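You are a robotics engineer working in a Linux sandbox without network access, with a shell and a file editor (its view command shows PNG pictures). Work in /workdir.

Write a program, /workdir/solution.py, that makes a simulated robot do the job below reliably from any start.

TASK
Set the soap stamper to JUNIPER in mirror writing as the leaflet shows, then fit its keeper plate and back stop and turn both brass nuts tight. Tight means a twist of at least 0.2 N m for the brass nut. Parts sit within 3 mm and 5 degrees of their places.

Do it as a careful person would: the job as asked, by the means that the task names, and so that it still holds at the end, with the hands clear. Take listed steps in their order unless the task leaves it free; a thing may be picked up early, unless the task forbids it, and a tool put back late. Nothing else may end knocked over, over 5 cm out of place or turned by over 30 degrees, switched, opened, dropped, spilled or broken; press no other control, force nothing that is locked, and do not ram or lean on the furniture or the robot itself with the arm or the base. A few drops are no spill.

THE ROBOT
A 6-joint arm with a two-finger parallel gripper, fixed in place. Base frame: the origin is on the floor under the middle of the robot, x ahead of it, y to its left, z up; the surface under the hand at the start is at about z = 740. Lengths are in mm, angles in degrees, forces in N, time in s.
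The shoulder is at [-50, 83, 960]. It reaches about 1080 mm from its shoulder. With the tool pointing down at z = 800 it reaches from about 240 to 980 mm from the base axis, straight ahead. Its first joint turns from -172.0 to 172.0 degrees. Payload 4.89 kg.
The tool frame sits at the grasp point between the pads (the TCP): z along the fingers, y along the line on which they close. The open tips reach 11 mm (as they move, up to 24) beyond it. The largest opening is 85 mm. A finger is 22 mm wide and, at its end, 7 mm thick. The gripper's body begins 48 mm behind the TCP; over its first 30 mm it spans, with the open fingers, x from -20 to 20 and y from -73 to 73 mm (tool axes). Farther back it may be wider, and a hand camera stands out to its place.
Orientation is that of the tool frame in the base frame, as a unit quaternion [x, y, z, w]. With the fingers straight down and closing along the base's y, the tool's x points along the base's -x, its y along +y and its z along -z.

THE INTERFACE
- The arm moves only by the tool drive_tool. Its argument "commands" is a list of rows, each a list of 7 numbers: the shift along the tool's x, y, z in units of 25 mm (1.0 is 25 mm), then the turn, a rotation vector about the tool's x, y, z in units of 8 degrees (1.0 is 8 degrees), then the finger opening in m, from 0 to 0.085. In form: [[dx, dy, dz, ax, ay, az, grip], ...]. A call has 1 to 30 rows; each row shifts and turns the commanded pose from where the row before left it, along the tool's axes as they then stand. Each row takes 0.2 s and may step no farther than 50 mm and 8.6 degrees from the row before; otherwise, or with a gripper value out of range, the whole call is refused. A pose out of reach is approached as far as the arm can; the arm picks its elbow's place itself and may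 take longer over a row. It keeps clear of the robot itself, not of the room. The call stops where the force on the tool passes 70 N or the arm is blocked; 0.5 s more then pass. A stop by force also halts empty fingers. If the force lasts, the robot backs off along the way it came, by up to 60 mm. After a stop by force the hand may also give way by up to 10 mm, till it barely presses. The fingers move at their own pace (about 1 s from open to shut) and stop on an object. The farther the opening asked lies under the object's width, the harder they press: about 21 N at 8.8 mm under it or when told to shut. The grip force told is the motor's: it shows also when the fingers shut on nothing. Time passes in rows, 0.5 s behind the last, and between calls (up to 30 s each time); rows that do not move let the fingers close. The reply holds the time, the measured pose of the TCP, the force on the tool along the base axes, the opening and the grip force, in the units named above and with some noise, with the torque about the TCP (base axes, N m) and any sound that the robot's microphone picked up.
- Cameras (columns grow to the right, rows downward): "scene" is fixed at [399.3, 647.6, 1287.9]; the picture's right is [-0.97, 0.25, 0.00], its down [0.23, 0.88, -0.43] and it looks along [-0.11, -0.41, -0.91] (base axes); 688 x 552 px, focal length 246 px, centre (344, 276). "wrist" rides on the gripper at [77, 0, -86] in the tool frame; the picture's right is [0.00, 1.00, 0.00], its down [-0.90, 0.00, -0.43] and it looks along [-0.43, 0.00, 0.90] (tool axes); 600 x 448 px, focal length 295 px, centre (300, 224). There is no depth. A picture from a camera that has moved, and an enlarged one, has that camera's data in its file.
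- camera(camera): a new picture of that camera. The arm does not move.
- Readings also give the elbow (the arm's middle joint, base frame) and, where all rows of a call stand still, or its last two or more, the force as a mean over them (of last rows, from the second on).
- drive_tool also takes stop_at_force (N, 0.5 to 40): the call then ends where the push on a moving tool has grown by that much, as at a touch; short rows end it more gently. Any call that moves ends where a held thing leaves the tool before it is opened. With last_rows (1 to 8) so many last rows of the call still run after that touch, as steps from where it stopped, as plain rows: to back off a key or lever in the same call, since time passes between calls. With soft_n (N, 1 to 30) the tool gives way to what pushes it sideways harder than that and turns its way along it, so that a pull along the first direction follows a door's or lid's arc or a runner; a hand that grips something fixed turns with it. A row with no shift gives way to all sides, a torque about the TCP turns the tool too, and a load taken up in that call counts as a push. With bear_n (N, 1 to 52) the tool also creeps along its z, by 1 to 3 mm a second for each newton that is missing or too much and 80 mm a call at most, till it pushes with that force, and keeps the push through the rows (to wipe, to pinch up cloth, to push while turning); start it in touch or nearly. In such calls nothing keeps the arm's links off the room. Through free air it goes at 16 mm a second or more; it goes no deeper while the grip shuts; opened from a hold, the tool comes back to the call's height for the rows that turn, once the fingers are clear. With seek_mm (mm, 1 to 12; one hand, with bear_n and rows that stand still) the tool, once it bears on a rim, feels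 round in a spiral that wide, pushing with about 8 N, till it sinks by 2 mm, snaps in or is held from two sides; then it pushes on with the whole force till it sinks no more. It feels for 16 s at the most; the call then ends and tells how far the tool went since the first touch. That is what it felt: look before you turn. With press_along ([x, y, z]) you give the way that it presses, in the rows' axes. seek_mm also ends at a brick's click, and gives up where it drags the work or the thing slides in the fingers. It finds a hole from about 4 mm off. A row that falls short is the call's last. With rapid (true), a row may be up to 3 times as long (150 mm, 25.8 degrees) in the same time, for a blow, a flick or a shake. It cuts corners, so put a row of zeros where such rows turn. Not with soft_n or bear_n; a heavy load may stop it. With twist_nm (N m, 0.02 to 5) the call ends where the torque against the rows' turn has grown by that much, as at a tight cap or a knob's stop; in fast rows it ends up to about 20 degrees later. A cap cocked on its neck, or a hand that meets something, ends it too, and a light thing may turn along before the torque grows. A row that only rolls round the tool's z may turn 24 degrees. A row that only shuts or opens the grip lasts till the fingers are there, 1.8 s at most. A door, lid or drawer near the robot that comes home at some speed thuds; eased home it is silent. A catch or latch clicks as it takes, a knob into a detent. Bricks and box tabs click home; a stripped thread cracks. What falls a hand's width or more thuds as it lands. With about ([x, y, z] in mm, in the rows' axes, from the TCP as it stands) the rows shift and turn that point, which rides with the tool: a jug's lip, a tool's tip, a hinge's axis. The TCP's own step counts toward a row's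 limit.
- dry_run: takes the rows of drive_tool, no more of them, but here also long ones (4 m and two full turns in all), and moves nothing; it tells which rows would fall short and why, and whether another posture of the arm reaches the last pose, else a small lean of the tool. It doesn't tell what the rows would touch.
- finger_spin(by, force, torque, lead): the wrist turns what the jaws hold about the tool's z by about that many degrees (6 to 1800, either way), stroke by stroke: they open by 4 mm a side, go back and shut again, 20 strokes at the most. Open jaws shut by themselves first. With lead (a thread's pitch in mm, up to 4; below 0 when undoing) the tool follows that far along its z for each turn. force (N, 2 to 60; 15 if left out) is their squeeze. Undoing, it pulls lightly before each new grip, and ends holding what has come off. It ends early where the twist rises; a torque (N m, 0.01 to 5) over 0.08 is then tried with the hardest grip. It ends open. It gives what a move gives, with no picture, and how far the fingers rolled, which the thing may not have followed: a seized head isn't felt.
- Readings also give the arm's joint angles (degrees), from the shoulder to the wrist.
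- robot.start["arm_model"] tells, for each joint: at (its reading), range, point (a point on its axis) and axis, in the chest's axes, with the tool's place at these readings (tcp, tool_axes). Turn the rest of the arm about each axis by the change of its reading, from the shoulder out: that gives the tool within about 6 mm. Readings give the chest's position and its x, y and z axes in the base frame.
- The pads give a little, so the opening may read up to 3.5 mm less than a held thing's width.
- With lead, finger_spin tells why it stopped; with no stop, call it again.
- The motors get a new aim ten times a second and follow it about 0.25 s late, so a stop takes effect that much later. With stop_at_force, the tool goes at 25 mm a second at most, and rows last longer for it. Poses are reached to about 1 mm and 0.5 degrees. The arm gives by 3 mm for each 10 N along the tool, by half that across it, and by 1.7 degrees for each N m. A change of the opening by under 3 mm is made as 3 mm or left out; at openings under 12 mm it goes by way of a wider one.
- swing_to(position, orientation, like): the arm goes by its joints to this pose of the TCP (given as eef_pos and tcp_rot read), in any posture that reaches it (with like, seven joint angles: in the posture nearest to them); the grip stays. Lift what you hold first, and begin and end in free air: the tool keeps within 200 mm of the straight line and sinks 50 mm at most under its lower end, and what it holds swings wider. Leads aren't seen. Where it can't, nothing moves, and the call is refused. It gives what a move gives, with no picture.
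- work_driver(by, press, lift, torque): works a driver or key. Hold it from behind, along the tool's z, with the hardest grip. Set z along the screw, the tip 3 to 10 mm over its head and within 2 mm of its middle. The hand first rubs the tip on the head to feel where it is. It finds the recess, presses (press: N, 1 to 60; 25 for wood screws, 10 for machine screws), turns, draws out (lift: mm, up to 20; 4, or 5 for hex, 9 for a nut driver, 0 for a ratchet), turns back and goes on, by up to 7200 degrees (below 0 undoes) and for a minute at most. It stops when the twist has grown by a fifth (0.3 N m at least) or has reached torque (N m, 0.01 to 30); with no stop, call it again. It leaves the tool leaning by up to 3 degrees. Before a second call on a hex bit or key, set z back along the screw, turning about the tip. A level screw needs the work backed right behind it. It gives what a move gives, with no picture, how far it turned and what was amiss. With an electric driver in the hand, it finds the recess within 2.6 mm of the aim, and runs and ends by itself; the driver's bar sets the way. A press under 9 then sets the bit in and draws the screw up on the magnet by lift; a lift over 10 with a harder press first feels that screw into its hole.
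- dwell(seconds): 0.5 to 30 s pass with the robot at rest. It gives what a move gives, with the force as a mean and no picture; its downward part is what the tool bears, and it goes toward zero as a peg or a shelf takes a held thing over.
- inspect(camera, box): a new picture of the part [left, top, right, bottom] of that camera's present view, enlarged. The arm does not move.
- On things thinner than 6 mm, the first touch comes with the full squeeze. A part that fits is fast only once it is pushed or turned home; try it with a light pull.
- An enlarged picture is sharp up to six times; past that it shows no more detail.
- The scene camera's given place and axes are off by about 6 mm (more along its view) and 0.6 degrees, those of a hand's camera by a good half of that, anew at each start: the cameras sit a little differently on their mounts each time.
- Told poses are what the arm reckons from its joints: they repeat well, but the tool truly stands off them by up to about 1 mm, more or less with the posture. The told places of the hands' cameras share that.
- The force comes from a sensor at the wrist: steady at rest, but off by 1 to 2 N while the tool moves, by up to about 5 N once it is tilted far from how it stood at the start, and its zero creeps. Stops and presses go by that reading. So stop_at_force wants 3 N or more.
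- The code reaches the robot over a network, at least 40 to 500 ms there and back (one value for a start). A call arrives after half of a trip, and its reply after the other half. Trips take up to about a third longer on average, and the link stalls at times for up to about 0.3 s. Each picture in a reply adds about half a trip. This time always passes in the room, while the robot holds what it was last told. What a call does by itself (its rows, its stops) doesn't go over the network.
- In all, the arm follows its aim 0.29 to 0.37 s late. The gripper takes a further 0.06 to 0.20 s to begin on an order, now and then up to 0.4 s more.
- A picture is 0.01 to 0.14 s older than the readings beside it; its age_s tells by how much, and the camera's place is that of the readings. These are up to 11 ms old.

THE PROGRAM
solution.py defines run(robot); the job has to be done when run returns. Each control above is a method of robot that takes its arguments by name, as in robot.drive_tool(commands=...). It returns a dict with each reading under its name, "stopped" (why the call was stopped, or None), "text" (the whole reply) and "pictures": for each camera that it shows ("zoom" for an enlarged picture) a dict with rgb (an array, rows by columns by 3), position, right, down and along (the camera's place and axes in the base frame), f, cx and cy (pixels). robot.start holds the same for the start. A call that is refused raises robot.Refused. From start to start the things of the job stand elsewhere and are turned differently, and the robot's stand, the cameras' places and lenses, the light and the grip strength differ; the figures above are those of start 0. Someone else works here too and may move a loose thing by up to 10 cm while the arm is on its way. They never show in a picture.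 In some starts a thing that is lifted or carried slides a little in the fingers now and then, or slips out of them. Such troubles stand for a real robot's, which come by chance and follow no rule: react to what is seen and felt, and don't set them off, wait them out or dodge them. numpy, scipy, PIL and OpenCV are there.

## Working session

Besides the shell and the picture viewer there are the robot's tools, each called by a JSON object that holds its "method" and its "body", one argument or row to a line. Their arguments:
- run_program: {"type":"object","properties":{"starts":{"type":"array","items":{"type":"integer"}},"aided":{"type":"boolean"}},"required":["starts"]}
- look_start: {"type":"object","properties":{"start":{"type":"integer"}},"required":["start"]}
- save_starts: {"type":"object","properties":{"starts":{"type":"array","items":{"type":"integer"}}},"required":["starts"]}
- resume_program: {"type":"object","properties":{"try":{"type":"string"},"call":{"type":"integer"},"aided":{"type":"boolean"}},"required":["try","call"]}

Start 0 reads:
t: 0.0
eef_pos: [277.7, 513.8, 1077.6]
tcp_rot: [0.0, 1.0, 0.0, 0.0]
force: [0.0, 0.0, 0.0]
wrist_torque: [0.0, 0.0, 0.0]
finger_gap: 85.2
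gripper_force: 0.1
joint angles: [53.2, 7.3, 0.0, 91.8, 99.1, 90.0, 53.2]
elbow: [86.8, 48.1, 1382.0]
chest position: [-0.1, -0.1, 960.2]
chest axes: [[1.0, 0.0, 0.0], [0.0, 1.0, 0.0], [0.0, 0.0, 1.0]]
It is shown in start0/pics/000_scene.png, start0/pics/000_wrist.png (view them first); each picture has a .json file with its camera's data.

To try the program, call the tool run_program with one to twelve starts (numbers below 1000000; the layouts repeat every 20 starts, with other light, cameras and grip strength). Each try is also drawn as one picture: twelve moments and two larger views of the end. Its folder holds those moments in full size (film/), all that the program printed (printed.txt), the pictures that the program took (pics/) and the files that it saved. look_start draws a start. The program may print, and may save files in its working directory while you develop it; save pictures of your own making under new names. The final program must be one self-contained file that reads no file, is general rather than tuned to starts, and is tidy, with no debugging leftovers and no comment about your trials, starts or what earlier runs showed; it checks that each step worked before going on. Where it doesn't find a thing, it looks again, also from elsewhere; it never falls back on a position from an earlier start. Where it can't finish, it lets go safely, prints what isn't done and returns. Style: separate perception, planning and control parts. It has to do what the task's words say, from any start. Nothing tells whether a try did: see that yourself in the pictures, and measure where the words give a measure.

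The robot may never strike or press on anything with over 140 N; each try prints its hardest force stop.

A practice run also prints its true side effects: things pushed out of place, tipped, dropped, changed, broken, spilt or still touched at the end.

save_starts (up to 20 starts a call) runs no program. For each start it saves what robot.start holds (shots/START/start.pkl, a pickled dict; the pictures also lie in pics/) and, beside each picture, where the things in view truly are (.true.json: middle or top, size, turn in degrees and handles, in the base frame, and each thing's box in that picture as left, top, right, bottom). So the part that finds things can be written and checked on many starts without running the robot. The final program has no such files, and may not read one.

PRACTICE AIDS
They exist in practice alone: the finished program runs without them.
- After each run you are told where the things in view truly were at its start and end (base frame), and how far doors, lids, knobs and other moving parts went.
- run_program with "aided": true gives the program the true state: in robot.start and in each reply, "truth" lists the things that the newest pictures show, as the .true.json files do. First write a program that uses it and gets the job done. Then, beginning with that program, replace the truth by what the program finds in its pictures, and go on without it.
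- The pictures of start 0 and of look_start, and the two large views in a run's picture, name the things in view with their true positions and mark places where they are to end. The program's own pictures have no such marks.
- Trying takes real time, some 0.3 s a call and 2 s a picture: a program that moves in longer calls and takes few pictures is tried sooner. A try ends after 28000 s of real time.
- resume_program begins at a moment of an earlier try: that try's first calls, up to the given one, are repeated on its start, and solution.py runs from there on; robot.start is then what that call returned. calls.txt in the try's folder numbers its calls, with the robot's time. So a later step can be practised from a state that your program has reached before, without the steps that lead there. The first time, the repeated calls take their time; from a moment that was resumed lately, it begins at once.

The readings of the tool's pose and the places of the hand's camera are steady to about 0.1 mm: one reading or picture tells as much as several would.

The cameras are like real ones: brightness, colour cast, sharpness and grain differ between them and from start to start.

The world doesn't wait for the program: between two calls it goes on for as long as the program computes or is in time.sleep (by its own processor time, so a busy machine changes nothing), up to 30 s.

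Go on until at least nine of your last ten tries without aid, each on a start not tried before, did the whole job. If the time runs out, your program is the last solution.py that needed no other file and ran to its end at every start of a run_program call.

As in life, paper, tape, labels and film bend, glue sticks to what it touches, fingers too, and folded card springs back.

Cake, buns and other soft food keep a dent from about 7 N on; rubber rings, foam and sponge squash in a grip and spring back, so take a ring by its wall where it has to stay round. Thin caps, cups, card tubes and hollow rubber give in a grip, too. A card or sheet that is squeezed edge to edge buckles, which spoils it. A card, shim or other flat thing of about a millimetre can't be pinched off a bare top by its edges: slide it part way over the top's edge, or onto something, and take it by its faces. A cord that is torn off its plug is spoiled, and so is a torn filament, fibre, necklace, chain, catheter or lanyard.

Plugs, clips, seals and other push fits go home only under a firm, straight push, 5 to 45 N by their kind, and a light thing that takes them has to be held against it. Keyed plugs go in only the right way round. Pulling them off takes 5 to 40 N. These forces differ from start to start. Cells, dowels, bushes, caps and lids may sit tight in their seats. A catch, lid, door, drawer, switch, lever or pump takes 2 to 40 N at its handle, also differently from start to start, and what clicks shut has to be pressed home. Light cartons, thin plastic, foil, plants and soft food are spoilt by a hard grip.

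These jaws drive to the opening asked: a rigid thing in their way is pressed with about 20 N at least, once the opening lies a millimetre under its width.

```bash
cd /workdir; ls -laR . | head -50; cat start0/pics/*.json; nproc; free -g; python3 -c "import numpy, scipy, cv2, PIL; print(numpy.__version__, scipy.__version__, cv2.__version__, PIL.__version__)"; python3 --version
```

```text
.:
total 16
drwxr-xr-x  4 agent agent 4096 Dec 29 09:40 .
drwxr-xr-x 22 root  root  4096 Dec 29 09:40 ..
drwxr-xr-x  2 agent agent 4096 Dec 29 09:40 pics
drwxr-xr-x  3 agent agent 4096 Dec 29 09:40 start0

./pics:
total 8
drwxr-xr-x 2 agent agent 4096 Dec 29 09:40 .
drwxr-xr-x 4 agent agent 4096 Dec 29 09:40 ..

./start0:
total 12
drwxr-xr-x 3 agent agent 4096 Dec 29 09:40 .
drwxr-xr-x 4 agent agent 4096 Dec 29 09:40 ..
drwxr-xr-x 2 agent agent 4096 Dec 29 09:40 pics

./start0/pics:
total 884
drwxr-xr-x 2 agent agent   4096 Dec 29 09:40 .
drwxr-xr-x 3 agent agent   4096 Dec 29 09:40 ..
-rw-r--r-- 1 agent agent    193 Jan  1  1970 000_scene.json
-rw-r--r-- 1 agent agent 557140 Jan  1  1970 000_scene.png
-rw-r--r-- 1 agent agent    193 Jan  1  1970 000_wrist.json
-rw-r--r-- 1 agent agent 326833 Jan  1  1970 000_wrist.png
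{"position": [399.3, 647.6, 1287.9], "right": [-0.967, 0.2548, 0.0], "down": [0.2307, 0.8753, -0.4251], "along": [-0.1083, -0.411, -0.9052], "f": 245.6, "cx": 344.0, "cy": 276.0, "age_s": 0.03}{"position": [200.3, 514.0, 1163.4], "right": [0.0007, 1.0, 0.0007], "down": [0.9023, -0.0009, 0.4312], "along": [0.4312, 0.0003, -0.9023], "f": 295.0, "cx": 300.0, "cy": 224.0, "age_s": 0.051}2
               total        used        free      shared  buff/cache   available
Mem:               3           0           3           0           0           3
Swap:              0           0           0
2.3.5 1.16.1 4.12.0 12.3.0
Python 3.13.15
```

View /workdir/start0/pics/000_scene.png

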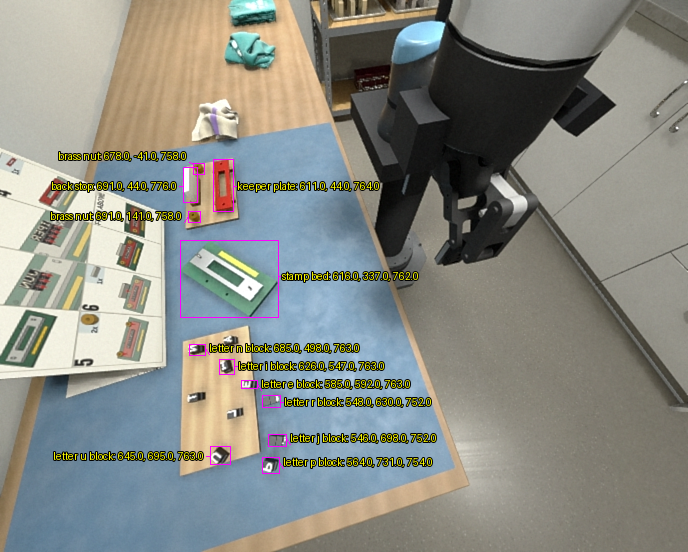

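View /workdir/start0/pics/000_wrist.png

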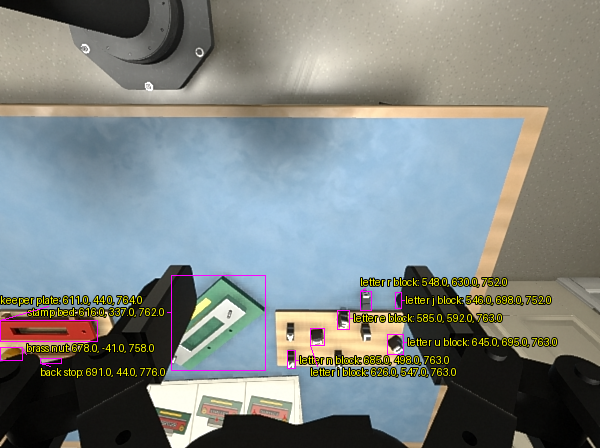

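{"method": "save_starts", "body": {
  "starts": [0,1,2,3,4,5,6,7,8,9,10,11,12,13,14,15,16,17,18,19]
}}

```text
shots/0: start.pkl, pics/000_scene.true.json, pics/000_wrist.true.json
shots/1: start.pkl, pics/000_scene.true.json, pics/000_wrist.true.json
shots/2: start.pkl, pics/000_scene.true.json, pics/000_wrist.true.json
shots/3: start.pkl, pics/000_scene.true.json, pics/000_wrist.true.json
shots/4: start.pkl, pics/000_scene.true.json, pics/000_wrist.true.json
shots/5: start.pkl, pics/000_scene.true.json, pics/000_wrist.true.json
shots/6: start.pkl, pics/000_scene.true.json, pics/000_wrist.true.json
shots/7: start.pkl, pics/000_scene.true.json, pics/000_wrist.true.json
shots/8: start.pkl, pics/000_scene.true.json, pics/000_wrist.true.json
shots/9: start.pkl, pics/000_scene.true.json, pics/000_wrist.true.json
shots/10: start.pkl, pics/000_scene.true.json, pics/000_wrist.true.json
shots/11: start.pkl, pics/000_scene.true.json, pics/000_wrist.true.json
shots/12: start.pkl, pics/000_scene.true.json, pics/000_wrist.true.json
shots/13: start.pkl, pics/000_scene.true.json, pics/000_wrist.true.json
shots/14: start.pkl, pics/000_scene.true.json, pics/000_wrist.true.json
shots/15: start.pkl, pics/000_scene.true.json, pics/000_wrist.true.json
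shots/16: start.pkl, pics/000_scene.true.json, pics/000_wrist.true.json
shots/17: start.pkl, pics/000_scene.true.json, pics/000_wrist.true.json
shots/18: start.pkl, pics/000_scene.true.json, pics/000_wrist.true.json
shots/19: start.pkl, pics/000_scene.true.json, pics/000_wrist.true.json
```

{"method": "look_start", "body": {
  "start": 1
}}

```text
t: 0.0
eef_pos: [591.1, 59.2, 1014.6]
tcp_rot: [-0.002, 1.0, 0.0, 0.0]
force: [0.0, 0.0, 0.0]
wrist_torque: [0.0, 0.0, 0.0]
finger_gap: 85.2
gripper_force: 0.1
joint angles: [-8.2, 6.2, 0.0, 102.5, 108.7, 90.0, -8.3]
elbow: [107.0, -0.0, 1382.0]
chest position: [-0.0, 0.1, 960.1]
chest axes: [[1.0, 0.0004, 0.0], [-0.0004, 1.0, 0.0], [0.0, 0.0, 1.0]]
pictures: runs/002_start1/pics/000_scene.png, runs/002_start1/pics/000_wrist.png
```

```bash
cd /workdir; ls -R shots/0 runs; cat shots/0/pics/000_scene.true.json; echo; python3 -c "
import pickle
d=pickle.load(open('shots/0/start.pkl','rb'))
for k,v in d.items():
    if k=='pictures':
        for c,p in v.items(): print(c,{a:(b if a!='rgb' else b.shape) for a,b in p.items()})
    else: print(k,v)
"
```

```text
runs:
002_start1

runs/002_start1:
pics

runs/002_start1/pics:
000_scene.json
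000_scene.png
000_wrist.json
000_wrist.png

shots/0:
pics
start.pkl

shots/0/pics:
000_scene.json
000_scene.png
000_scene.true.json
000_wrist.json
000_wrist.png
000_wrist.true.json
{"time_s": 0.0, "things": [{"name": "stamp bed", "centre": [616.0, 337.0, 762.0], "size": [220.0, 100.0, 45.0], "yaw": -46.0, "tilt": 0, "foot_top_z": [740.0, 785.0], "box": [180, 240, 278, 317]}, {"name": "letter j block", "centre": [546.0, 698.0, 752.0], "size": [14.0, 24.0, 27.0], "yaw": -108.0, "tilt": 90, "foot_top_z": [740.0, 764.0], "box": [268, 434, 286, 446]}, {"name": "letter u block", "centre": [645.0, 695.0, 763.0], "size": [14.0, 24.0, 27.0], "yaw": 47.0, "tilt": 0, "foot_top_z": [749.0, 776.0], "box": [210, 446, 230, 464]}, {"name": "letter n block", "centre": [685.0, 498.0, 763.0], "size": [14.0, 24.0, 27.0], "yaw": -90.0, "tilt": 0, "foot_top_z": [749.0, 776.0], "box": [189, 344, 205, 355]}, {"name": "letter i block", "centre": [626.0, 547.0, 763.0], "size": [14.0, 24.0, 27.0], "yaw": -170.0, "tilt": 0, "foot_top_z": [749.0, 776.0], "box": [219, 359, 234, 374]}, {"name": "letter p block", "centre": [564.0, 731.0, 754.0], "size": [14.0, 24.0, 27.0], "yaw": 64.0, "tilt": 0, "foot_top_z": [740.0, 767.0], "box": [262, 457, 279, 473]}, {"name": "letter e block", "centre": [585.0, 592.0, 763.0], "size": [14.0, 24.0, 27.0], "yaw": 77.0, "tilt": 0, "foot_top_z": [749.0, 776.0], "box": [241, 380, 257, 388]}, {"name": "letter r block", "centre": [548.0, 630.0, 752.0], "size": [14.0, 24.0, 27.0], "yaw": -88.0, "tilt": 90, "foot_top_z": [740.0, 764.0], "box": [262, 395, 280, 407]}, {"name": "keeper plate", "centre": [611.0, 44.0, 764.0], "size": [190.0, 44.0, 6.0], "yaw": -90.0, "tilt": 0, "foot_top_z": [761.0, 767.0], "box": [213, 159, 233, 211]}, {"name": "back stop", "centre": [691.0, 44.0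, 776.0], "size": [90.0, 14.0, 50.0], "yaw": -90.0, "tilt": 0, "foot_top_z": [751.0, 801.0], "box": [183, 167, 197, 202]}, {"name": "brass nut", "centre": [691.0, 141.0, 758.0], "size": [26.0, 26.0, 19.0], "yaw": 90.0, "tilt": 0, "foot_top_z": [749.0, 768.0], "box": [188, 211, 200, 222]}, {"name": "brass nut", "centre": [678.0, -41.0, 758.0], "size": [26.0, 26.0, 19.0], "yaw": -119.0, "tilt": 0, "foot_top_z": [749.0, 768.0], "box": [193, 163, 204, 174]}]}
stopped None
text t: 0.0
eef_pos: [277.7, 513.8, 1077.6]
tcp_rot: [0.0, 1.0, 0.0, 0.0]
force: [0.0, 0.0, 0.0]
wrist_torque: [0.0, 0.0, 0.0]
finger_gap: 85.2
gripper_force: 0.1
joint angles: [53.2, 7.3, 0.0, 91.8, 99.1, 90.0, 53.2]
elbow: [86.8, 48.1, 1382.0]
chest position: [-0.1, -0.1, 960.2]
chest axes: [[1.0, 0.0, 0.0], [0.0, 1.0, 0.0], [0.0, 0.0, 1.0]]
t 0.0
eef_pos [277.7, 513.8, 1077.6]
tcp_rot [0.0, 1.0, 0.0, 0.0]
force [0.0, 0.0, 0.0]
wrist_torque [0.0, 0.0, 0.0]
finger_gap 85.2
gripper_force 0.1
joint angles [53.2, 7.3, 0.0, 91.8, 99.1, 90.0, 53.2]
elbow [86.8, 48.1, 1382.0]
chest position [-0.1, -0.1, 960.2]
chest axes [[1.0, 0.0, 0.0], [0.0, 1.0, 0.0], [0.0, 0.0, 1.0]]
scene {'position': array([ 399.3,  647.6, 1287.9]), 'right': array([-0.967 ,  0.2548,  0.    ]), 'down': array([ 0.2307,  0.8753, -0.4251]), 'along': array([-0.1083, -0.411 , -0.9052]), 'f': 245.6, 'cx': 344.0, 'cy': 276.0, 'age_s': 0.03, 'rgb': (552, 688, 3)}
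wrist {'position': array([ 200.3,  514. , 1163.4]), 'right': array([7.e-04, 1.e+00, 7.e-04]), 'down': array([ 9.023e-01, -9.000e-04,  4.312e-01]), 'along': array([ 4.312e-01,  3.000e-04, -9.023e-01]), 'f': 295.0, 'cx': 300.0, 'cy': 224.0, 'age_s': 0.051, 'rgb': (448, 600, 3)}
arm_model {'at': [53.17, 7.34, 0.0, 91.76, 99.13, 90.0, 53.16], 'range': [[-170.0, 170.0], [-95.0, 112.0], [0.0, 0.0], [2.0, 164.0], [-66.0, 273.0], [-170.0, 170.0], [-175.0, 175.0]], 'point': [[60.0, 0.0, 0.0], [-50.5, 82.7, 0.0], [-50.5, 82.7, 0.0], [87.0, 47.7, 421.5], [319.0, 357.5, 359.5], [217.4, 433.6, 359.5], [277.3, 513.7, 259.5]], 'axis': [[0.0, 0.0, 1.0], [-0.8004, 0.5995, 0.0], [0.0, 0.0, 0.0], [-0.8004, 0.5995, 0.0], [0.8004, -0.5995, 0.0], [-0.5995, -0.8004, -0.0004], [0.0002, 0.0004, -1.0]], 'slides': [False, False, False, False, False, False, False], 'tcp': [277.4, 513.7, 117.5], 'tool_axes': [[-1.0, 0.0, -0.0002], [0.0, 1.0, 0.0004], [0.0002, 0.0004, -1.0]]}
```

View /workdir/runs/002_start1/pics/000_scene.png

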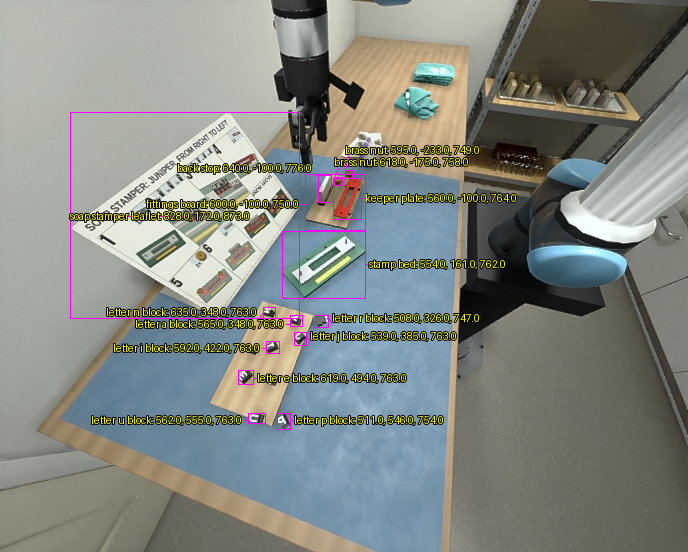

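View /workdir/runs/002_start1/pics/000_wrist.png

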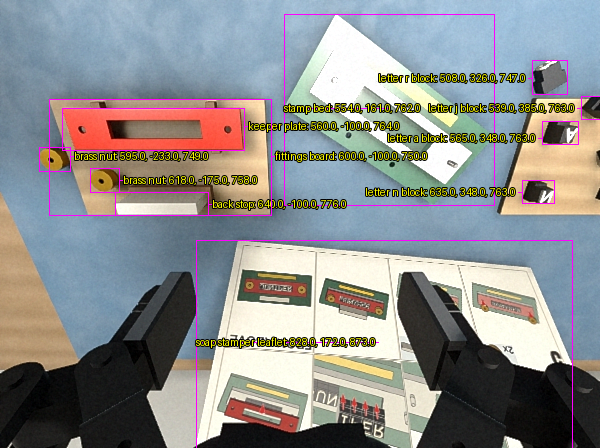

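```bash
cd /workdir; python3 -c "
import json,pickle
for s in range(20):
    d=pickle.load(open(f'shots/{s}/start.pkl','rb'))
    print('---',s,d['eef_pos'],d['tcp_rot'],d['pictures']['scene']['position'],d['pictures']['scene']['f'],d['pictures']['scene']['rgb'].shape,d['pictures']['wrist']['f'],d['pictures']['wrist']['rgb'].shape,d['chest position'])
    seen={}
    for c in ['scene','wrist']:
        for t in json.load(open(f'shots/{s}/pics/000_{c}.true.json'))['things']:
            seen[(t['name'],tuple(t['centre']))]=t
    print('; '.join(f\"{t['name'].replace('letter ','').replace(' block','')} {[int(v) for v in t['centre']]} y{t['yaw']:.0f} t{t['tilt']}\" for t in seen.values()))
"
```

```text
--- 0 [277.7, 513.8, 1077.6] [0.0, 1.0, 0.0, 0.0] [ 399.3  647.6 1287.9] 245.6 (552, 688, 3) 295.0 (448, 600, 3) [-0.1, -0.1, 960.2]
stamp bed [616, 337, 762] y-46 t0; j [546, 698, 752] y-108 t90; u [645, 695, 763] y47 t0; n [685, 498, 763] y-90 t0; i [626, 547, 763] y-170 t0; p [564, 731, 754] y64 t0; e [585, 592, 763] y77 t0; r [548, 630, 752] y-88 t90; keeper plate [611, 44, 764] y-90 t0; back stop [691, 44, 776] y-90 t0; brass nut [691, 141, 758] y90 t0; brass nut [678, -41, 758] y-119 t0
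--- 1 [591.1, 59.2, 1014.6] [-0.002, 1.0, 0.0, 0.0] [ 400.9  497.1 1288.1] 230.6 (552, 688, 3) 295.0 (448, 600, 3) [-0.0, 0.1, 960.1]
stamp bed [554, 161, 762] y-122 t0; j [539, 385, 763] y152 t0; u [562, 555, 763] y98 t0; n [635, 348, 763] y-90 t0; i [592, 422, 763] y131 t0; p [511, 546, 754] y-129 t0; e [619, 494, 763] y-24 t0; r [508, 326, 747] y-70 t90; keeper plate [560, -100, 764] y-90 t0; back stop [640, -100, 776] y-90 t0; brass nut [618, -175, 758] y-146 t0; brass nut [595, -233, 749] y-73 t0; fittings board [600, -100, 750] y-90 t0; soap stamper leaflet [828, 172, 873] y-96 t0; a [565, 348, 763] y-90 t0
--- 2 [241.0, 448.4, 1041.1] [0.0, 1.0, 0.0, 0.0] [  53.6 -495.7 1451.5] 291.6 (552, 688, 3) 295.0 (448, 600, 3) [-0.1, 0.0, 959.9]
stamp bed [766, 172, 762] y-78 t0; j [769, 506, 763] y-141 t0; u [778, 584, 747] y-60 t90; n [654, 422, 747] y43 t90; i [746, 454, 763] y70 t0; p [704, 582, 754] y-134 t0; e [652, 517, 747] y-102 t90; r [753, 347, 763] y-93 t0; keeper plate [708, -85, 764] y-95 t0; back stop [787, -93, 776] y-95 t0; brass nut [796, 4, 758] y85 t0; brass nut [778, -189, 758] y85 t0
--- 3 [478.0, -176.9, 1046.4] [0.0, 1.0, -0.001, 0.0] [  54.1  497.  1290.2] 300.0 (552, 688, 3) 295.0 (448, 600, 3) [0.1, 0.1, 960.1]Traceback (most recent call last):
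  File "<string>", line 10, in <module>
    print('; '.join(f"{t['name'].replace('letter ','').replace(' block','')} {[int(v) for v in t['centre']]} y{t['yaw']:.0f} t{t['tilt']}" for t in seen.values()))
          ~~~~~~~~~^^^^^^^^^^^^^^^^^^^^^^^^^^^^^^^^^^^^^^^^^^^^^^^^^^^^^^^^^^^^^^^^^^^^^^^^^^^^^^^^^^^^^^^^^^^^^^^^^^^^^^^^^^^^^^^^^^^^^^^^^^^^^^^^^^^^^^^^^^^^^^^
  File "<string>", line 10, in <genexpr>
    print('; '.join(f"{t['name'].replace('letter ','').replace(' block','')} {[int(v) for v in t['centre']]} y{t['yaw']:.0f} t{t['tilt']}" for t in seen.values()))
                                                                                                               ~^^^^^^^
KeyError: 'yaw'
```

```bash
cd /workdir; python3 -c "
from PIL import Image
import pickle
ims=[Image.fromarray(pickle.load(open(f'shots/{s}/start.pkl','rb'))['pictures']['scene']['rgb']).resize((480,385)) for s in range(20)]
for k in range(2):
    W=Image.new('RGB',(480*4,385*3))
    for i,im in enumerate(ims[k*12:k*12+12]): W.paste(im,(i%4*480,i//4*385))
    W.save(f'pics/all{k}.png')
"
```

```text
(no output)
```

View /workdir/pics/all0.png

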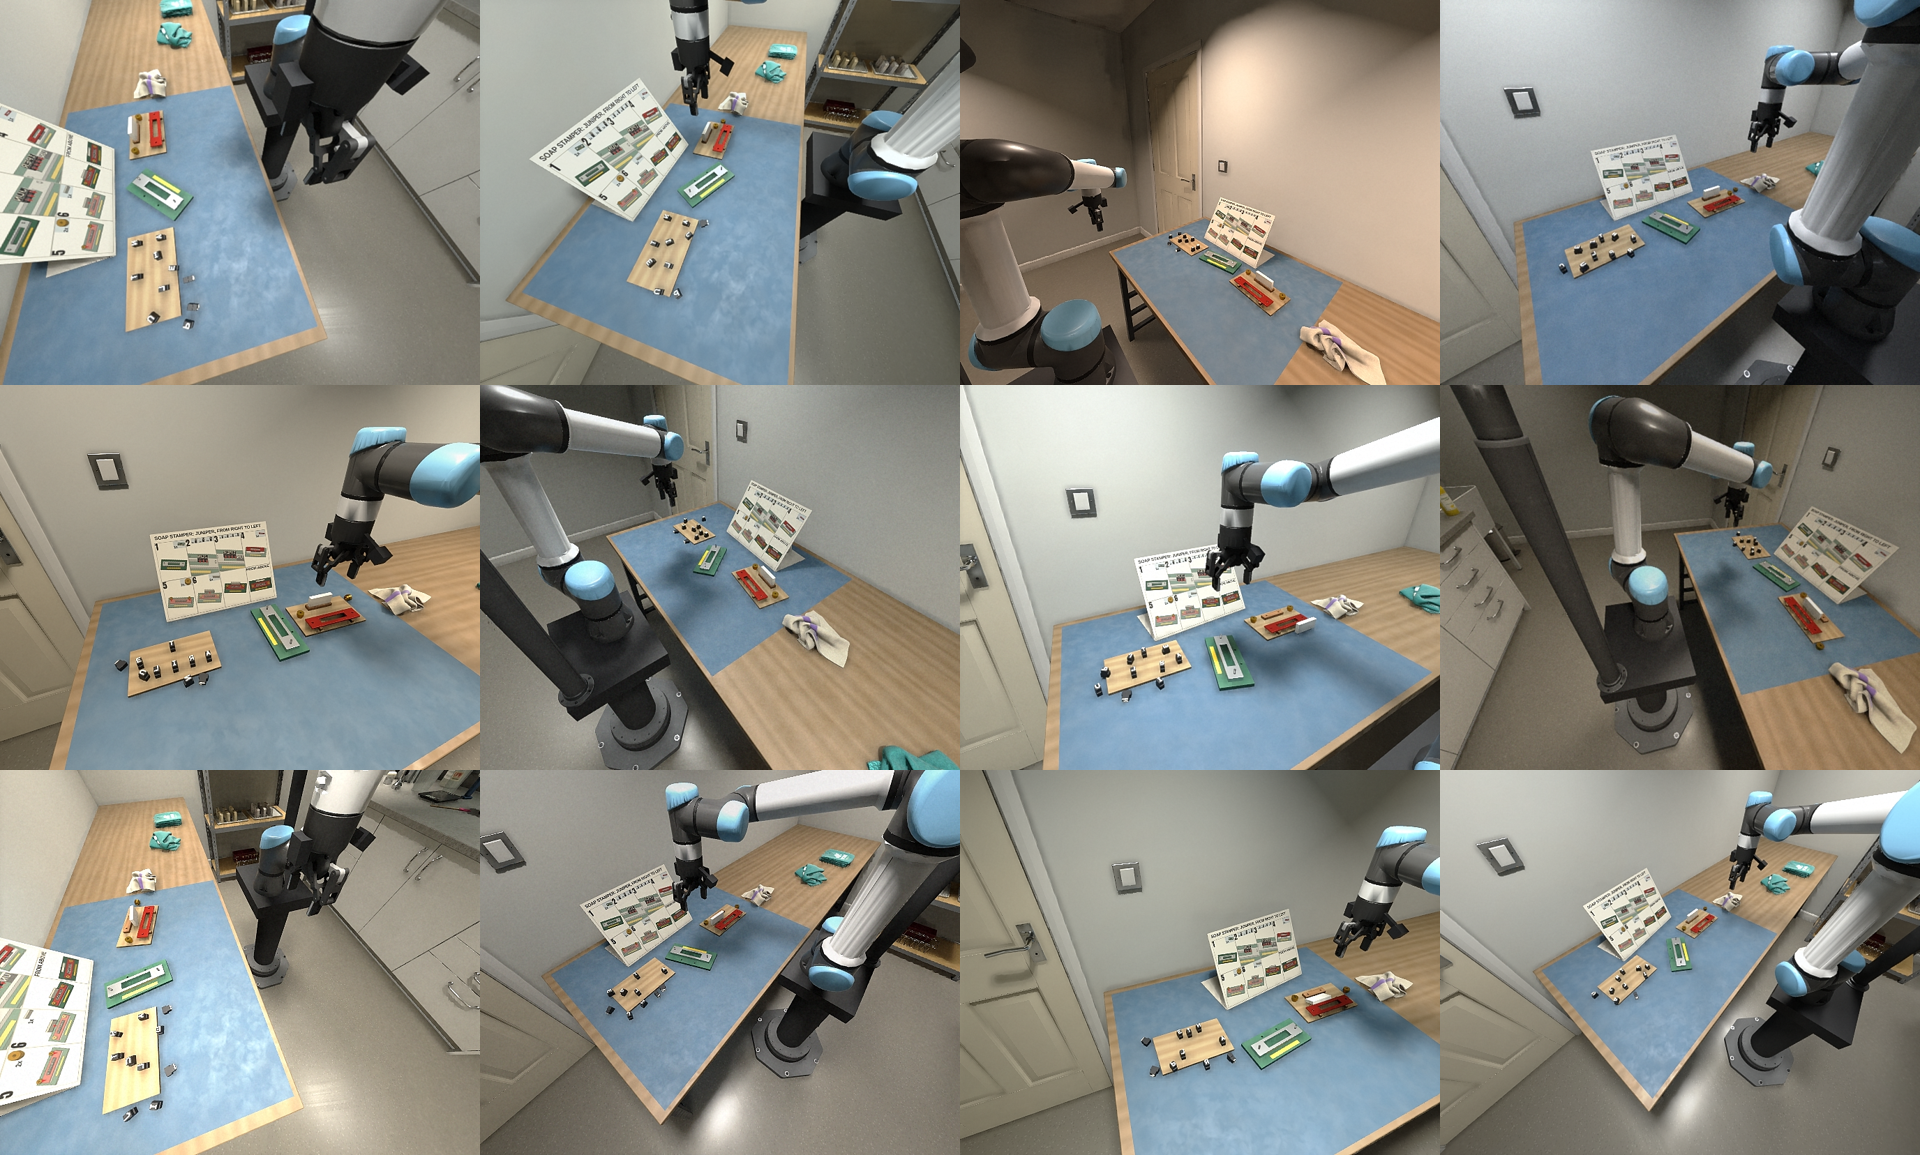

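```bash
cd /workdir; python3 -c "
import json,pickle
for s in range(3,20):
    d=pickle.load(open(f'shots/{s}/start.pkl','rb'))
    print('---',s,d['eef_pos'],d['pictures']['scene']['position'],d['pictures']['scene']['f'],d['pictures']['wrist']['f'])
    seen={}
    for c in ['scene','wrist']:
        for t in json.load(open(f'shots/{s}/pics/000_{c}.true.json'))['things']:
            seen[(t['name'],tuple(t.get('centre',t.get('top',[]))))]=t
    print('; '.join(f\"{t['name'].replace('letter ','').replace(' block','').replace('soap stamper ','').replace('brass ','')} {','.join(str(int(v)) for v in t.get('centre',[]))} y{t.get('yaw',999):.0f}\"+(f\" t{t.get('tilt')}\" if t.get('tilt') else '') for t in seen.values() if 'yaw' in t), [t['name'] for t in seen.values() if 'yaw' not in t])
"; grep -ho '{"name": "\(soap stamper leaflet\|fittings board\|letter board\|type board\)[^}]*}' shots/*/pics/*.true.json | head -3
```

```text
--- 3 [478.0, -176.9, 1046.4] [  54.1  497.  1290.2] 300.0 295.0
stamp bed 614,139,762 y18; j 632,529,754 y104; u 589,475,763 y-162; n 664,347,763 y26; i 671,423,763 y161; p 585,388,763 y-82; e 676,472,763 y153; r 566,332,754 y-76; keeper plate 590,-131,764 y-95; back stop 670,-138,776 y-95; nut 635,-231,758 y-85; nut 650,-292,749 y-18; fittings board 630,-134,750 y-95 ['face cloth']
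--- 4 [549.8, 127.9, 997.3] [ 224.6  498.3 1289.9] 311.9 295.0
stamp bed 649,209,762 y180; j 560,477,747 y21 t90; u 616,619,763 y139; n 566,513,754 y-166; i 615,540,763 y-90; p 682,683,747 y170 t90; e 658,629,763 y99; r 615,494,763 y-90; keeper plate 615,16,764 y-93; back stop 695,12,776 y-93; nut 671,107,758 y64; nut 694,-125,753 y-180 t90; fittings board 655,14,750 y-93; a 615,448,763 y-90; leaflet 900,336,873 y-92 []
--- 5 [457.5, 292.0, 1029.3] [  52.6 -646.4 1449.3] 348.3 295.0
stamp bed 573,153,762 y-143; j 659,373,763 y-99; u 660,546,763 y-59; n 671,339,763 y-88; i 646,429,763 y21; p 564,491,747 y172 t90; e 768,513,754 y76; r 560,366,747 y153 t90; keeper plate 600,-105,764 y-101; back stop 679,-121,776 y-101; nut 697,-25,758 y79; nut 637,-209,758 y-155; a 615,348,763 y-90; l 615,486,763 y-90; type board 650,440,744 y-90; t 685,440,763 y-90 []
--- 6 [534.0, 169.6, 1028.6] [  54.8  497.6 1290.8] 348.8 295.0
stamp bed 562,152,762 y163; j 682,425,763 y55; u 613,527,754 y-79; n 564,464,747 y0 t90; i 561,372,754 y105; p 660,502,763 y150; e 675,314,763 y-176; r 609,348,763 y74; keeper plate 610,-150,764 y-90; back stop 562,-193,765 y-90; nut 690,-53,758 y90; nut 690,-247,758 y90; a 619,292,763 y-92; type board 657,382,744 y-92; t 692,381,763 y-92; l 624,430,763 y-92 []
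--- 7 [470.4, 337.6, 1012.0] [  51.  -495.6 1449.4] 305.3 295.0
stamp bed 703,213,762 y108; j 705,525,763 y-117; u 614,520,754 y-69; i 716,415,763 y34; p 682,431,763 y-5; e 637,454,763 y-53; r 686,633,754 y-160; keeper plate 660,-50,764 y-90; back stop 709,-42,774 y-90; nut 740,47,758 y90; nut 641,-189,749 y-94; a 665,398,763 y-90; l 665,536,763 y-90; type board 700,490,744 y-90; t 735,490,763 y-90 []
--- 8 [181.5, 393.0, 1052.0] [ 399.2  647.1 1288.2] 230.6 295.0
stamp bed 685,311,762 y-169; j 701,680,754 y-65; u 697,562,763 y6; n 743,476,763 y65; i 639,680,754 y-110; p 598,614,747 y18 t90; e 619,501,754 y175; r 596,441,747 y-123 t90; keeper plate 650,17,764 y-100; back stop 695,-13,774 y-89; nut 722,105,758 y114; nut 697,-140,753 y173 t90 []
--- 9 [490.3, 246.3, 1055.8] [  52.3  647.1 1448.7] 288.2 295.0
stamp bed 542,258,762 y21; j 511,613,754 y65; u 587,648,752 y-166 t106; n 512,456,747 y-176 t90; i 511,550,754 y10; p 608,570,763 y24; e 645,605,763 y-14; r 503,490,752 y-95 t90; keeper plate 560,-50,764 y-90; back stop 604,-3,774 y-93; nut 640,47,758 y90; nut 603,-180,750 y55 t3; a 565,398,763 y-90; leaflet 819,272,873 y-89; t 635,490,763 y-90; type board 600,490,744 y-90 []
--- 10 [601.1, 49.2, 1074.7] [ 224.4  648.3 1449.7] 354.2 295.0
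stamp bed 603,227,762 y-82; j 650,632,747 y-116 t90; u 766,634,747 y147 t90; n 743,452,763 y91; i 602,397,752 y106 t90; p 637,574,763 y107; e 741,521,763 y98; r 611,477,754 y-91; keeper plate 660,-50,764 y-90; back stop 705,-32,763 y90 t62; nut 740,47,758 y90; nut 709,-192,749 y90; fittings board 700,-50,750 y-90; leaflet 925,125,873 y-80 []
--- 11 [529.9, -129.6, 1038.7] [ 222.4  647.2 1448.6] 260.7 295.0
stamp bed 624,164,762 y-40; j 691,522,763 y-141; u 735,580,754 y5; n 721,467,763 y-85; i 641,375,763 y72; p 637,538,763 y33; e 599,469,752 y69 t90; r 695,368,763 y-47; keeper plate 660,-100,764 y-90; back stop 740,-100,776 y-90; nut 717,6,758 y99; nut 743,-241,749 y-87; fittings board 700,-100,750 y-90 ['face cloth']
--- 12 [558.9, 39.3, 1019.5] [ 402.8  498.4 1288.2] 278.8 295.0
stamp bed 603,279,762 y-14; j 607,554,747 y-123 t90; u 716,736,747 y-132 t90; n 735,498,763 y-90; i 730,674,763 y-114; p 611,720,754 y-50; e 688,574,763 y-83; r 674,671,763 y-16; keeper plate 660,50,764 y-90; back stop 751,-25,756 y-178 t90; nut 739,132,758 y46; nut 750,-97,753 y7 t90; fittings board 700,50,750 y-90 ['face cloth']
--- 13 [375.4, 304.4, 984.2] [ 222.4 -496.3 1289.2] 324.3 295.0
stamp bed 539,354,762 y-28; j 639,685,763 y-50; u 574,732,747 y2 t90; n 513,620,754 y-165; i 592,593,763 y-62; p 537,737,747 y-156 t90; e 635,544,763 y-90; r 608,507,763 y2; keeper plate 556,46,764 y-94; back stop 635,40,776 y-94; nut 642,137,758 y86; nut 638,-77,758 y39; a 565,498,763 y-90; fittings board 596,43,750 y-94; type board 600,590,744 y-90; l 565,636,763 y-90 []
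--- 14 [459.7, 311.1, 1086.7] [  54.4  497.7 1290.1] 346.3 295.0
stamp bed 545,232,762 y158; j 500,562,747 y-65 t90; u 554,462,763 y-89; n 541,428,763 y89; i 596,484,763 y-18; p 633,531,763 y-31; e 510,477,757 y101 t22; r 545,632,754 y65; keeper plate 560,-50,764 y-90; back stop 641,-24,776 y151; nut 640,47,758 y90; nut 491,-229,749 y-156; a 562,387,763 y-90; l 561,525,763 y-90; t 632,480,763 y-90; type board 597,479,744 y-90 []
--- 15 [554.3, -85.4, 1070.6] [ 224.3  648.  1449.8] 312.5 295.0
stamp bed 566,132,762 y161; j 625,388,763 y89; u 538,534,763 y-148; n 494,414,752 y102 t90; i 616,519,763 y121; p 574,583,754 y-18; e 592,454,763 y-116; r 511,481,747 y55 t90; keeper plate 560,-108,764 y-91; back stop 640,-108,776 y-91; nut 645,-27,758 y-61; nut 640,-205,758 y89; fittings board 600,-108,750 y-91 ['face cloth']
--- 16 [235.0, 438.4, 1048.7] [  53.3 -497.3 1449.2] 324.4 295.0
stamp bed 567,168,762 y-111; j 650,479,763 y64; u 596,541,763 y-51; n 623,405,763 y122; i 670,546,763 y142; p 627,630,752 y18 t106; e 688,380,763 y32; r 530,420,752 y-87 t90; keeper plate 610,-89,764 y-92; back stop 636,-233,765 y2; nut 664,-74,758 y173; nut 692,-169,758 y-131 []
--- 17 [504.7, 393.3, 1070.1] [ 223.3  647.9 1288.9] 278.8 295.0
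stamp bed 671,177,762 y71; j 698,484,763 y-180; u 568,561,754 y-58; n 621,471,754 y-170; i 737,586,747 y15 t90; p 620,379,754 y-177; e 743,493,763 y-127; r 684,586,747 y92 t90; keeper plate 659,-92,764 y-87; back stop 739,-88,776 y-87; nut 678,-240,749 y-89; nut 744,-185,758 y93; a 665,348,763 y-90; l 665,486,763 y-90; type board 700,440,744 y-90; t 735,440,763 y-90 []
--- 18 [266.7, 360.3, 1035.5] [ 399.7  647.4 1287.9] 240.4 295.0
stamp bed 621,224,762 y121; j 696,597,763 y92; u 653,604,763 y-124; n 658,387,763 y-145; i 606,667,754 y-75; p 565,445,754 y17; e 685,444,763 y-90; r 685,550,763 y-16; keeper plate 610,-50,764 y-90; back stop 690,-50,776 y-90; nut 626,-191,749 y-63; nut 699,31,758 y-98; a 615,398,763 y-90 []
--- 19 [578.5, -78.5, 1062.2] [ 224.1 -496.6 1450.7] 274.1 295.0
stamp bed 646,256,762 y177; j 614,404,754 y-99; u 692,440,763 y64; n 685,500,763 y72; i 612,526,754 y-34; e 731,410,763 y-160; r 733,456,763 y167; keeper plate 658,-75,764 y-90; back stop 738,-74,776 y-90; nut 714,8,758 y-127; nut 744,-157,758 y-133; fittings board 698,-75,750 y-90 ['face cloth']
{"name": "fittings board", "centre": [600.0, -100.0, 750.0], "size": [240.0, 140.0, 21.0], "yaw": -90.0, "tilt": 0, "foot_top_z": [740.0, 761.0], "box": [305, 174, 365, 230]}
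{"name": "soap stamper leaflet", "centre": [828.0, 172.0, 873.0], "size": [420.0, 193.0, 265.0], "yaw": -96.0, "tilt": 0, "foot_top_z": [740.0, 1005.0], "box": [70, 112, 299, 318]}
{"name": "fittings board", "centre": [600.0, -100.0, 750.0], "size": [240.0, 140.0, 21.0], "yaw": -90.0, "tilt": 0, "foot_top_z": [740.0, 761.0], "box": [49, 99, 271, 215]}
```

```bash
mkdir -p /workdir/dev; cd /workdir; cat > dev/base.py <<'EOF'
import numpy as np, pickle, math
from scipy.spatial.transform import Rotation as Rot
from PIL import Image

CAM_POS=np.array([77.,0,-86]); CAM_TILT=math.radians(25.54)
def unit(v):
    v=np.asarray(v,float); return v/np.linalg.norm(v)
def Rz(a): return Rot.from_euler('z',a,degrees=True).as_matrix()
def Ry(a): return Rot.from_euler('y',a,degrees=True).as_matrix()
def Rx(a): return Rot.from_euler('x',a,degrees=True).as_matrix()
DOWN=np.array([[-1.,0,0],[0,1,0],[0,0,-1]])
class Arm:
    def __init__(s,robot):
        s.r=robot; s.grip=0.085; s.take(robot.start)
    def take(s,rep):
        s.rep=rep; s.p=np.array(rep['eef_pos'],float); s.R=Rot.from_quat(rep['tcp_rot']).as_matrix(); return rep
    def rows(s,p0,R0,p1,R1,grip,step=40,astep=8):
        rv=Rot.from_matrix(R0.T@R1).as_rotvec(degrees=True)
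        n=max(1,int(math.ceil(max(np.linalg.norm(p1-p0)/step,np.linalg.norm(rv)/astep))))
        out=[];R=R0
        for i in range(n):
            out.append(list(R.T@(p1-p0)/n/25)+list(rv/n/8)+[grip])
            R=R@Rot.from_rotvec(rv/n,degrees=True).as_matrix()
        return out
    def move(s,p,R=None,grip=None,step=40,astep=8,**kw):
        if grip is not None: s.grip=grip/1000
        R=s.R if R is None else R
        rows=s.rows(s.p,s.R,np.array(p,float),R,s.grip,step,astep)
        rows=[[float(v) for v in r] for r in rows]
        for i in range(0,len(rows),30):
            rep=s.take(s.r.drive_tool(commands=rows[i:i+30],**kw))
            if rep['stopped']: print('STOP',rep['stopped']); break
        return rep
    def look(s,target,dist,R):
        along=R@np.array([-math.sin(CAM_TILT),0,math.cos(CAM_TILT)])
        c=np.array(target,float)-dist*along
        return s.move(c-R@CAM_POS,R)
    def zoom(s,box,name=None):
        rep=s.r.inspect(camera='wrist',box=[int(v) for v in box]); pic=rep['pictures']['zoom']
        if name: Image.fromarray(pic['rgb']).save(name+'.png')
        return pic
def truth(rep,name):
    return [t for t in rep['truth'] if t['name']==name]
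EOF
cat > dev/e1.py <<'EOF'
def run(robot):
    a=Arm(robot)
    print(robot.start.keys()); print(robot.start['truth'])
    R=Rz(-6)@Ry(-35)@DOWN
    a.move([500,150,1050])
    rep=a.look([790,176,873],420,R)
    print(rep['text'], rep.keys(), {k:(v['rgb'].shape) for k,v in rep['pictures'].items()})
    rep=robot.camera(camera='wrist'); print(rep['text'])
    pic=a.zoom([130,90,470,330],'leaf_all'); print({k:(v if k!='rgb' else v.shape) for k,v in pic.items()})
    for j,y in enumerate([110,210]):
        for i,x in enumerate([140,220,300,380]):
            pic=a.zoom([x-10,y-10,x+90,y+110],f'leaf_{j}{i}')
    print({k:(v if k!='rgb' else v.shape) for k,v in pic.items()})
    print(robot.camera(camera='wrist')['text'])
EOF
cat dev/base.py dev/e1.py > solution.py
```

```text
(no output)
```

{"method": "run_program", "body": {
  "starts": [1],
  "aided": true
}}

```text
start 1: the program ran to its end; ended at 12 s after 13 calls; force stops 0; side effects: none; picture: runs/003_start1/film.png
truly, at the start (base frame, mm): stamp bed middle [554.0, 161.0, 762.0], turned -122.0 degrees; letter j block middle [539.0, 385.0, 763.0], turned 152.0 degrees; letter u block middle [562.0, 555.0, 763.0], turned 98.0 degrees; letter n block middle [635.0, 348.0, 763.0], turned -90.0 degrees; letter i block middle [592.0, 422.0, 763.0], turned 131.0 degrees; letter p block middle [511.0, 546.0, 754.0], turned -129.0 degrees; letter e block middle [619.0, 494.0, 763.0], turned -24.0 degrees; letter r block middle [508.0, 326.0, 747.0], turned -70.0 degrees; keeper plate middle [560.0, -100.0, 764.0], turned -90.0 degrees; back stop middle [640.0, -100.0, 776.0], turned -90.0 degrees; brass nut middle [618.0, -175.0, 758.0], turned -146.0 degrees; brass nut middle [595.0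, -233.0, 749.0], turned -73.0 degrees; fittings board middle [600.0, -100.0, 750.0], turned -90.0 degrees; soap stamper leaflet middle [828.0, 172.0, 873.0], turned -96.0 degrees; letter a block middle [565.0, 348.0, 763.0], turned -90.0 degrees
truly, at the end (base frame, mm): stamp bed middle [554.0, 161.0, 762.0], turned -122.0 degrees; letter j block middle [539.0, 385.0, 763.0], turned 152.0 degrees; letter u block middle [562.0, 555.0, 763.0], turned 98.0 degrees; letter n block middle [635.0, 348.0, 763.0], turned -90.0 degrees; letter i block middle [592.0, 422.0, 763.0], turned 131.0 degrees; letter p block middle [511.0, 546.0, 754.0], turned -129.0 degrees; letter e block middle [619.0, 494.0, 763.0], turned -24.0 degrees; letter r block middle [508.0, 326.0, 747.0], turned -70.0 degrees; keeper plate middle [560.0, -100.0, 764.0], turned -90.0 degrees; back stop middle [640.0, -100.0, 776.0], turned -90.0 degrees; brass nut middle [618.0, -175.0, 758.0], turned -146.0 degrees; brass nut middle [595.0, -233.0, 749.0], turned -73.0 degrees; letter a block middle [565.0, 348.0, 763.0], turned -90.0 degrees; soap stamper leaflet middle [828.0, 172.0, 873.0], turned -96.0 degrees; letter t block middle [635.0, 440.0, 763.0], turned -90.0 degrees; type board middle [600.0, 440.0, 744.0], turned -90.0 degrees
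p_z': [740.0, 767.0]}, {'name': 'letter e block', 'centre': [619.0, 494.0, 763.0], 'size': [14.0, 24.0, 27.0], 'yaw': -24.0, 'tilt': 0, 'foot_top_z': [749.0, 776.0]}, {'name': 'letter r block', 'centre': [508.0, 326.0, 747.0], 'size': [14.0, 24.0, 27.0], 'yaw': -70.0, 'tilt': 90, 'foot_top_z': [740.0, 754.0]}, {'name': 'keeper plate', 'centre': [560.0, -100.0, 764.0], 'size': [190.0, 44.0, 6.0], 'yaw': -90.0, 'tilt': 0, 'foot_top_z': [761.0, 767.0]}, {'name': 'back stop', 'centre': [640.0, -100.0, 776.0], 'size': [90.0, 14.0, 50.0], 'yaw': -90.0, 'tilt': 0, 'foot_top_z': [751.0, 801.0]}, {'name': 'brass nut', 'centre': [618.0, -175.0, 758.0], 'size': [26.0, 26.0, 19.0], 'yaw': -146.0, 'tilt': 0, 'foot_top_z': [749.0, 768.0]}, {'name': 'brass nut', 'centre': [595.0, -233.0, 749.0], 'size': [26.0, 26.0, 19.0], 'yaw': -73.0, 'tilt': 0, 'foot_top_z': [740.0, 759.0]}, {'name': 'fittings board', 'centre': [600.0, -100.0, 750.0], 'size': [240.0, 140.0, 21.0], 'yaw': -90.0, 'tilt': 0, 'foot_top_z': [740.0, 761.0]}, {'name': 'soap stamper leaflet', 'centre': [828.0, 172.0, 873.0], 'size': [420.0, 193.0, 265.0], 'yaw': -96.0, 'tilt': 0, 'foot_top_z': [740.0, 1005.0]}, {'name': 'letter a block', 'centre': [565.0, 348.0, 763.0], 'size': [14.0, 24.0, 27.0], 'yaw': -90.0, 'tilt': 0, 'foot_top_z': [749.0, 776.0]}]
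t: 3.8
eef_pos: [538.2, 202.5, 1053.3]
tcp_rot: [0.05, 0.953, -0.014, 0.3]
force: [-1.0, 0.2, 2.1]
wrist_torque: [0.0, 0.03, -0.05]
finger_gap: 85.2
gripper_force: 0.2
joint angles: [13.1, -6.5, 0.0, 124.8, 151.7, 100.7, 15.9]
elbow: [12.1, -3.9, 1382.0]
joints allow a turn about the tool's z of: [160.0, -190.0]
chest position: [-0.1, 0.1, 960.1]
chest axes: [[1.0, 0.0, 0.0001], [0.0, 1.0, 0.0], [-0.0001, 0.0, 1.0]] dict_keys(['stopped', 'text', 't', 'eef_pos', 'tcp_rot', 'force', 'wrist_torque', 'finger_gap', 'gripper_force', 'joint angles', 'elbow', "joints allow a turn about the tool's z of", 'chest position', 'chest axes', 'truth', 'pictures']) {}
taken
{'position': array([ 426.2,  214.2, 1079.3]), 'right': array([0.1061, 0.9943, 0.0022]), 'down': array([ 0.4922, -0.0544,  0.8688]), 'along': array([ 0.864 , -0.0911, -0.4952]), 'f': 520.6, 'cx': 300.0, 'cy': 248.7, 'age_s': 0.114, 'rgb': (448, 600, 3)}
{'position': array([ 426.2,  214.2, 1079.3]), 'right': array([0.1061, 0.9943, 0.0022]), 'down': array([ 0.4922, -0.0544,  0.8688]), 'along': array([ 0.8641, -0.0911, -0.4952]), 'f': 1101.4, 'cx': -148.0, 'cy': 89.6, 'age_s': 0.126, 'rgb': (448, 600, 3)}
taken
```

```bash
cd /workdir; ls runs/003_start1 runs/003_start1/pics; cat runs/003_start1/calls.txt | cut -c1-200; python3 -c "
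from PIL import Image
W=Image.new('RGB',(1200,896))
import glob
d='runs/003_start1/'
Image.open(d+'leaf_all.png').rotate(180).resize((1200,896),Image.LANCZOS).save('pics/leaf_all.png')
W=Image.new('RGB',(2400,896))
for j in range(2):
  for i in range(4):
    W.paste(Image.open(d+f'leaf_{j}{i}.png'),(i*600,j*448))
W.rotate(180).save('pics/leaf.png')
"
```

```text
runs/003_start1:
calls.txt
film
film.png
leaf_00.png
leaf_01.png
leaf_02.png
leaf_03.png
leaf_10.png
leaf_11.png
leaf_12.png
leaf_13.png
leaf_all.png
pics
printed.txt
solution.py

runs/003_start1/pics:
000_scene.json
000_scene.png
000_wrist.json
000_wrist.png
003_wrist.json
003_wrist.png
004_zoom.json
004_zoom.png
005_zoom.json
005_zoom.png
007_zoom.json
007_zoom.png
008_zoom.json
008_zoom.png
009_zoom.json
009_zoom.png
010_zoom.json
010_zoom.png
011_zoom.json
011_zoom.png
012_zoom.json
012_zoom.png
013_zoom.json
013_zoom.png
015_wrist.json
015_wrist.png
1 1.7 s drive_tool
2 3.8 s drive_tool
3 4.2 s camera
4 4.8 s inspect
5 5.6 s inspect
6 6.4 s inspect
7 7.2 s inspect
8 7.9 s inspect
9 8.7 s inspect
10 9.5 s inspect
11 10.2 s inspect
12 11.0 s inspect
13 11.8 s camera
```

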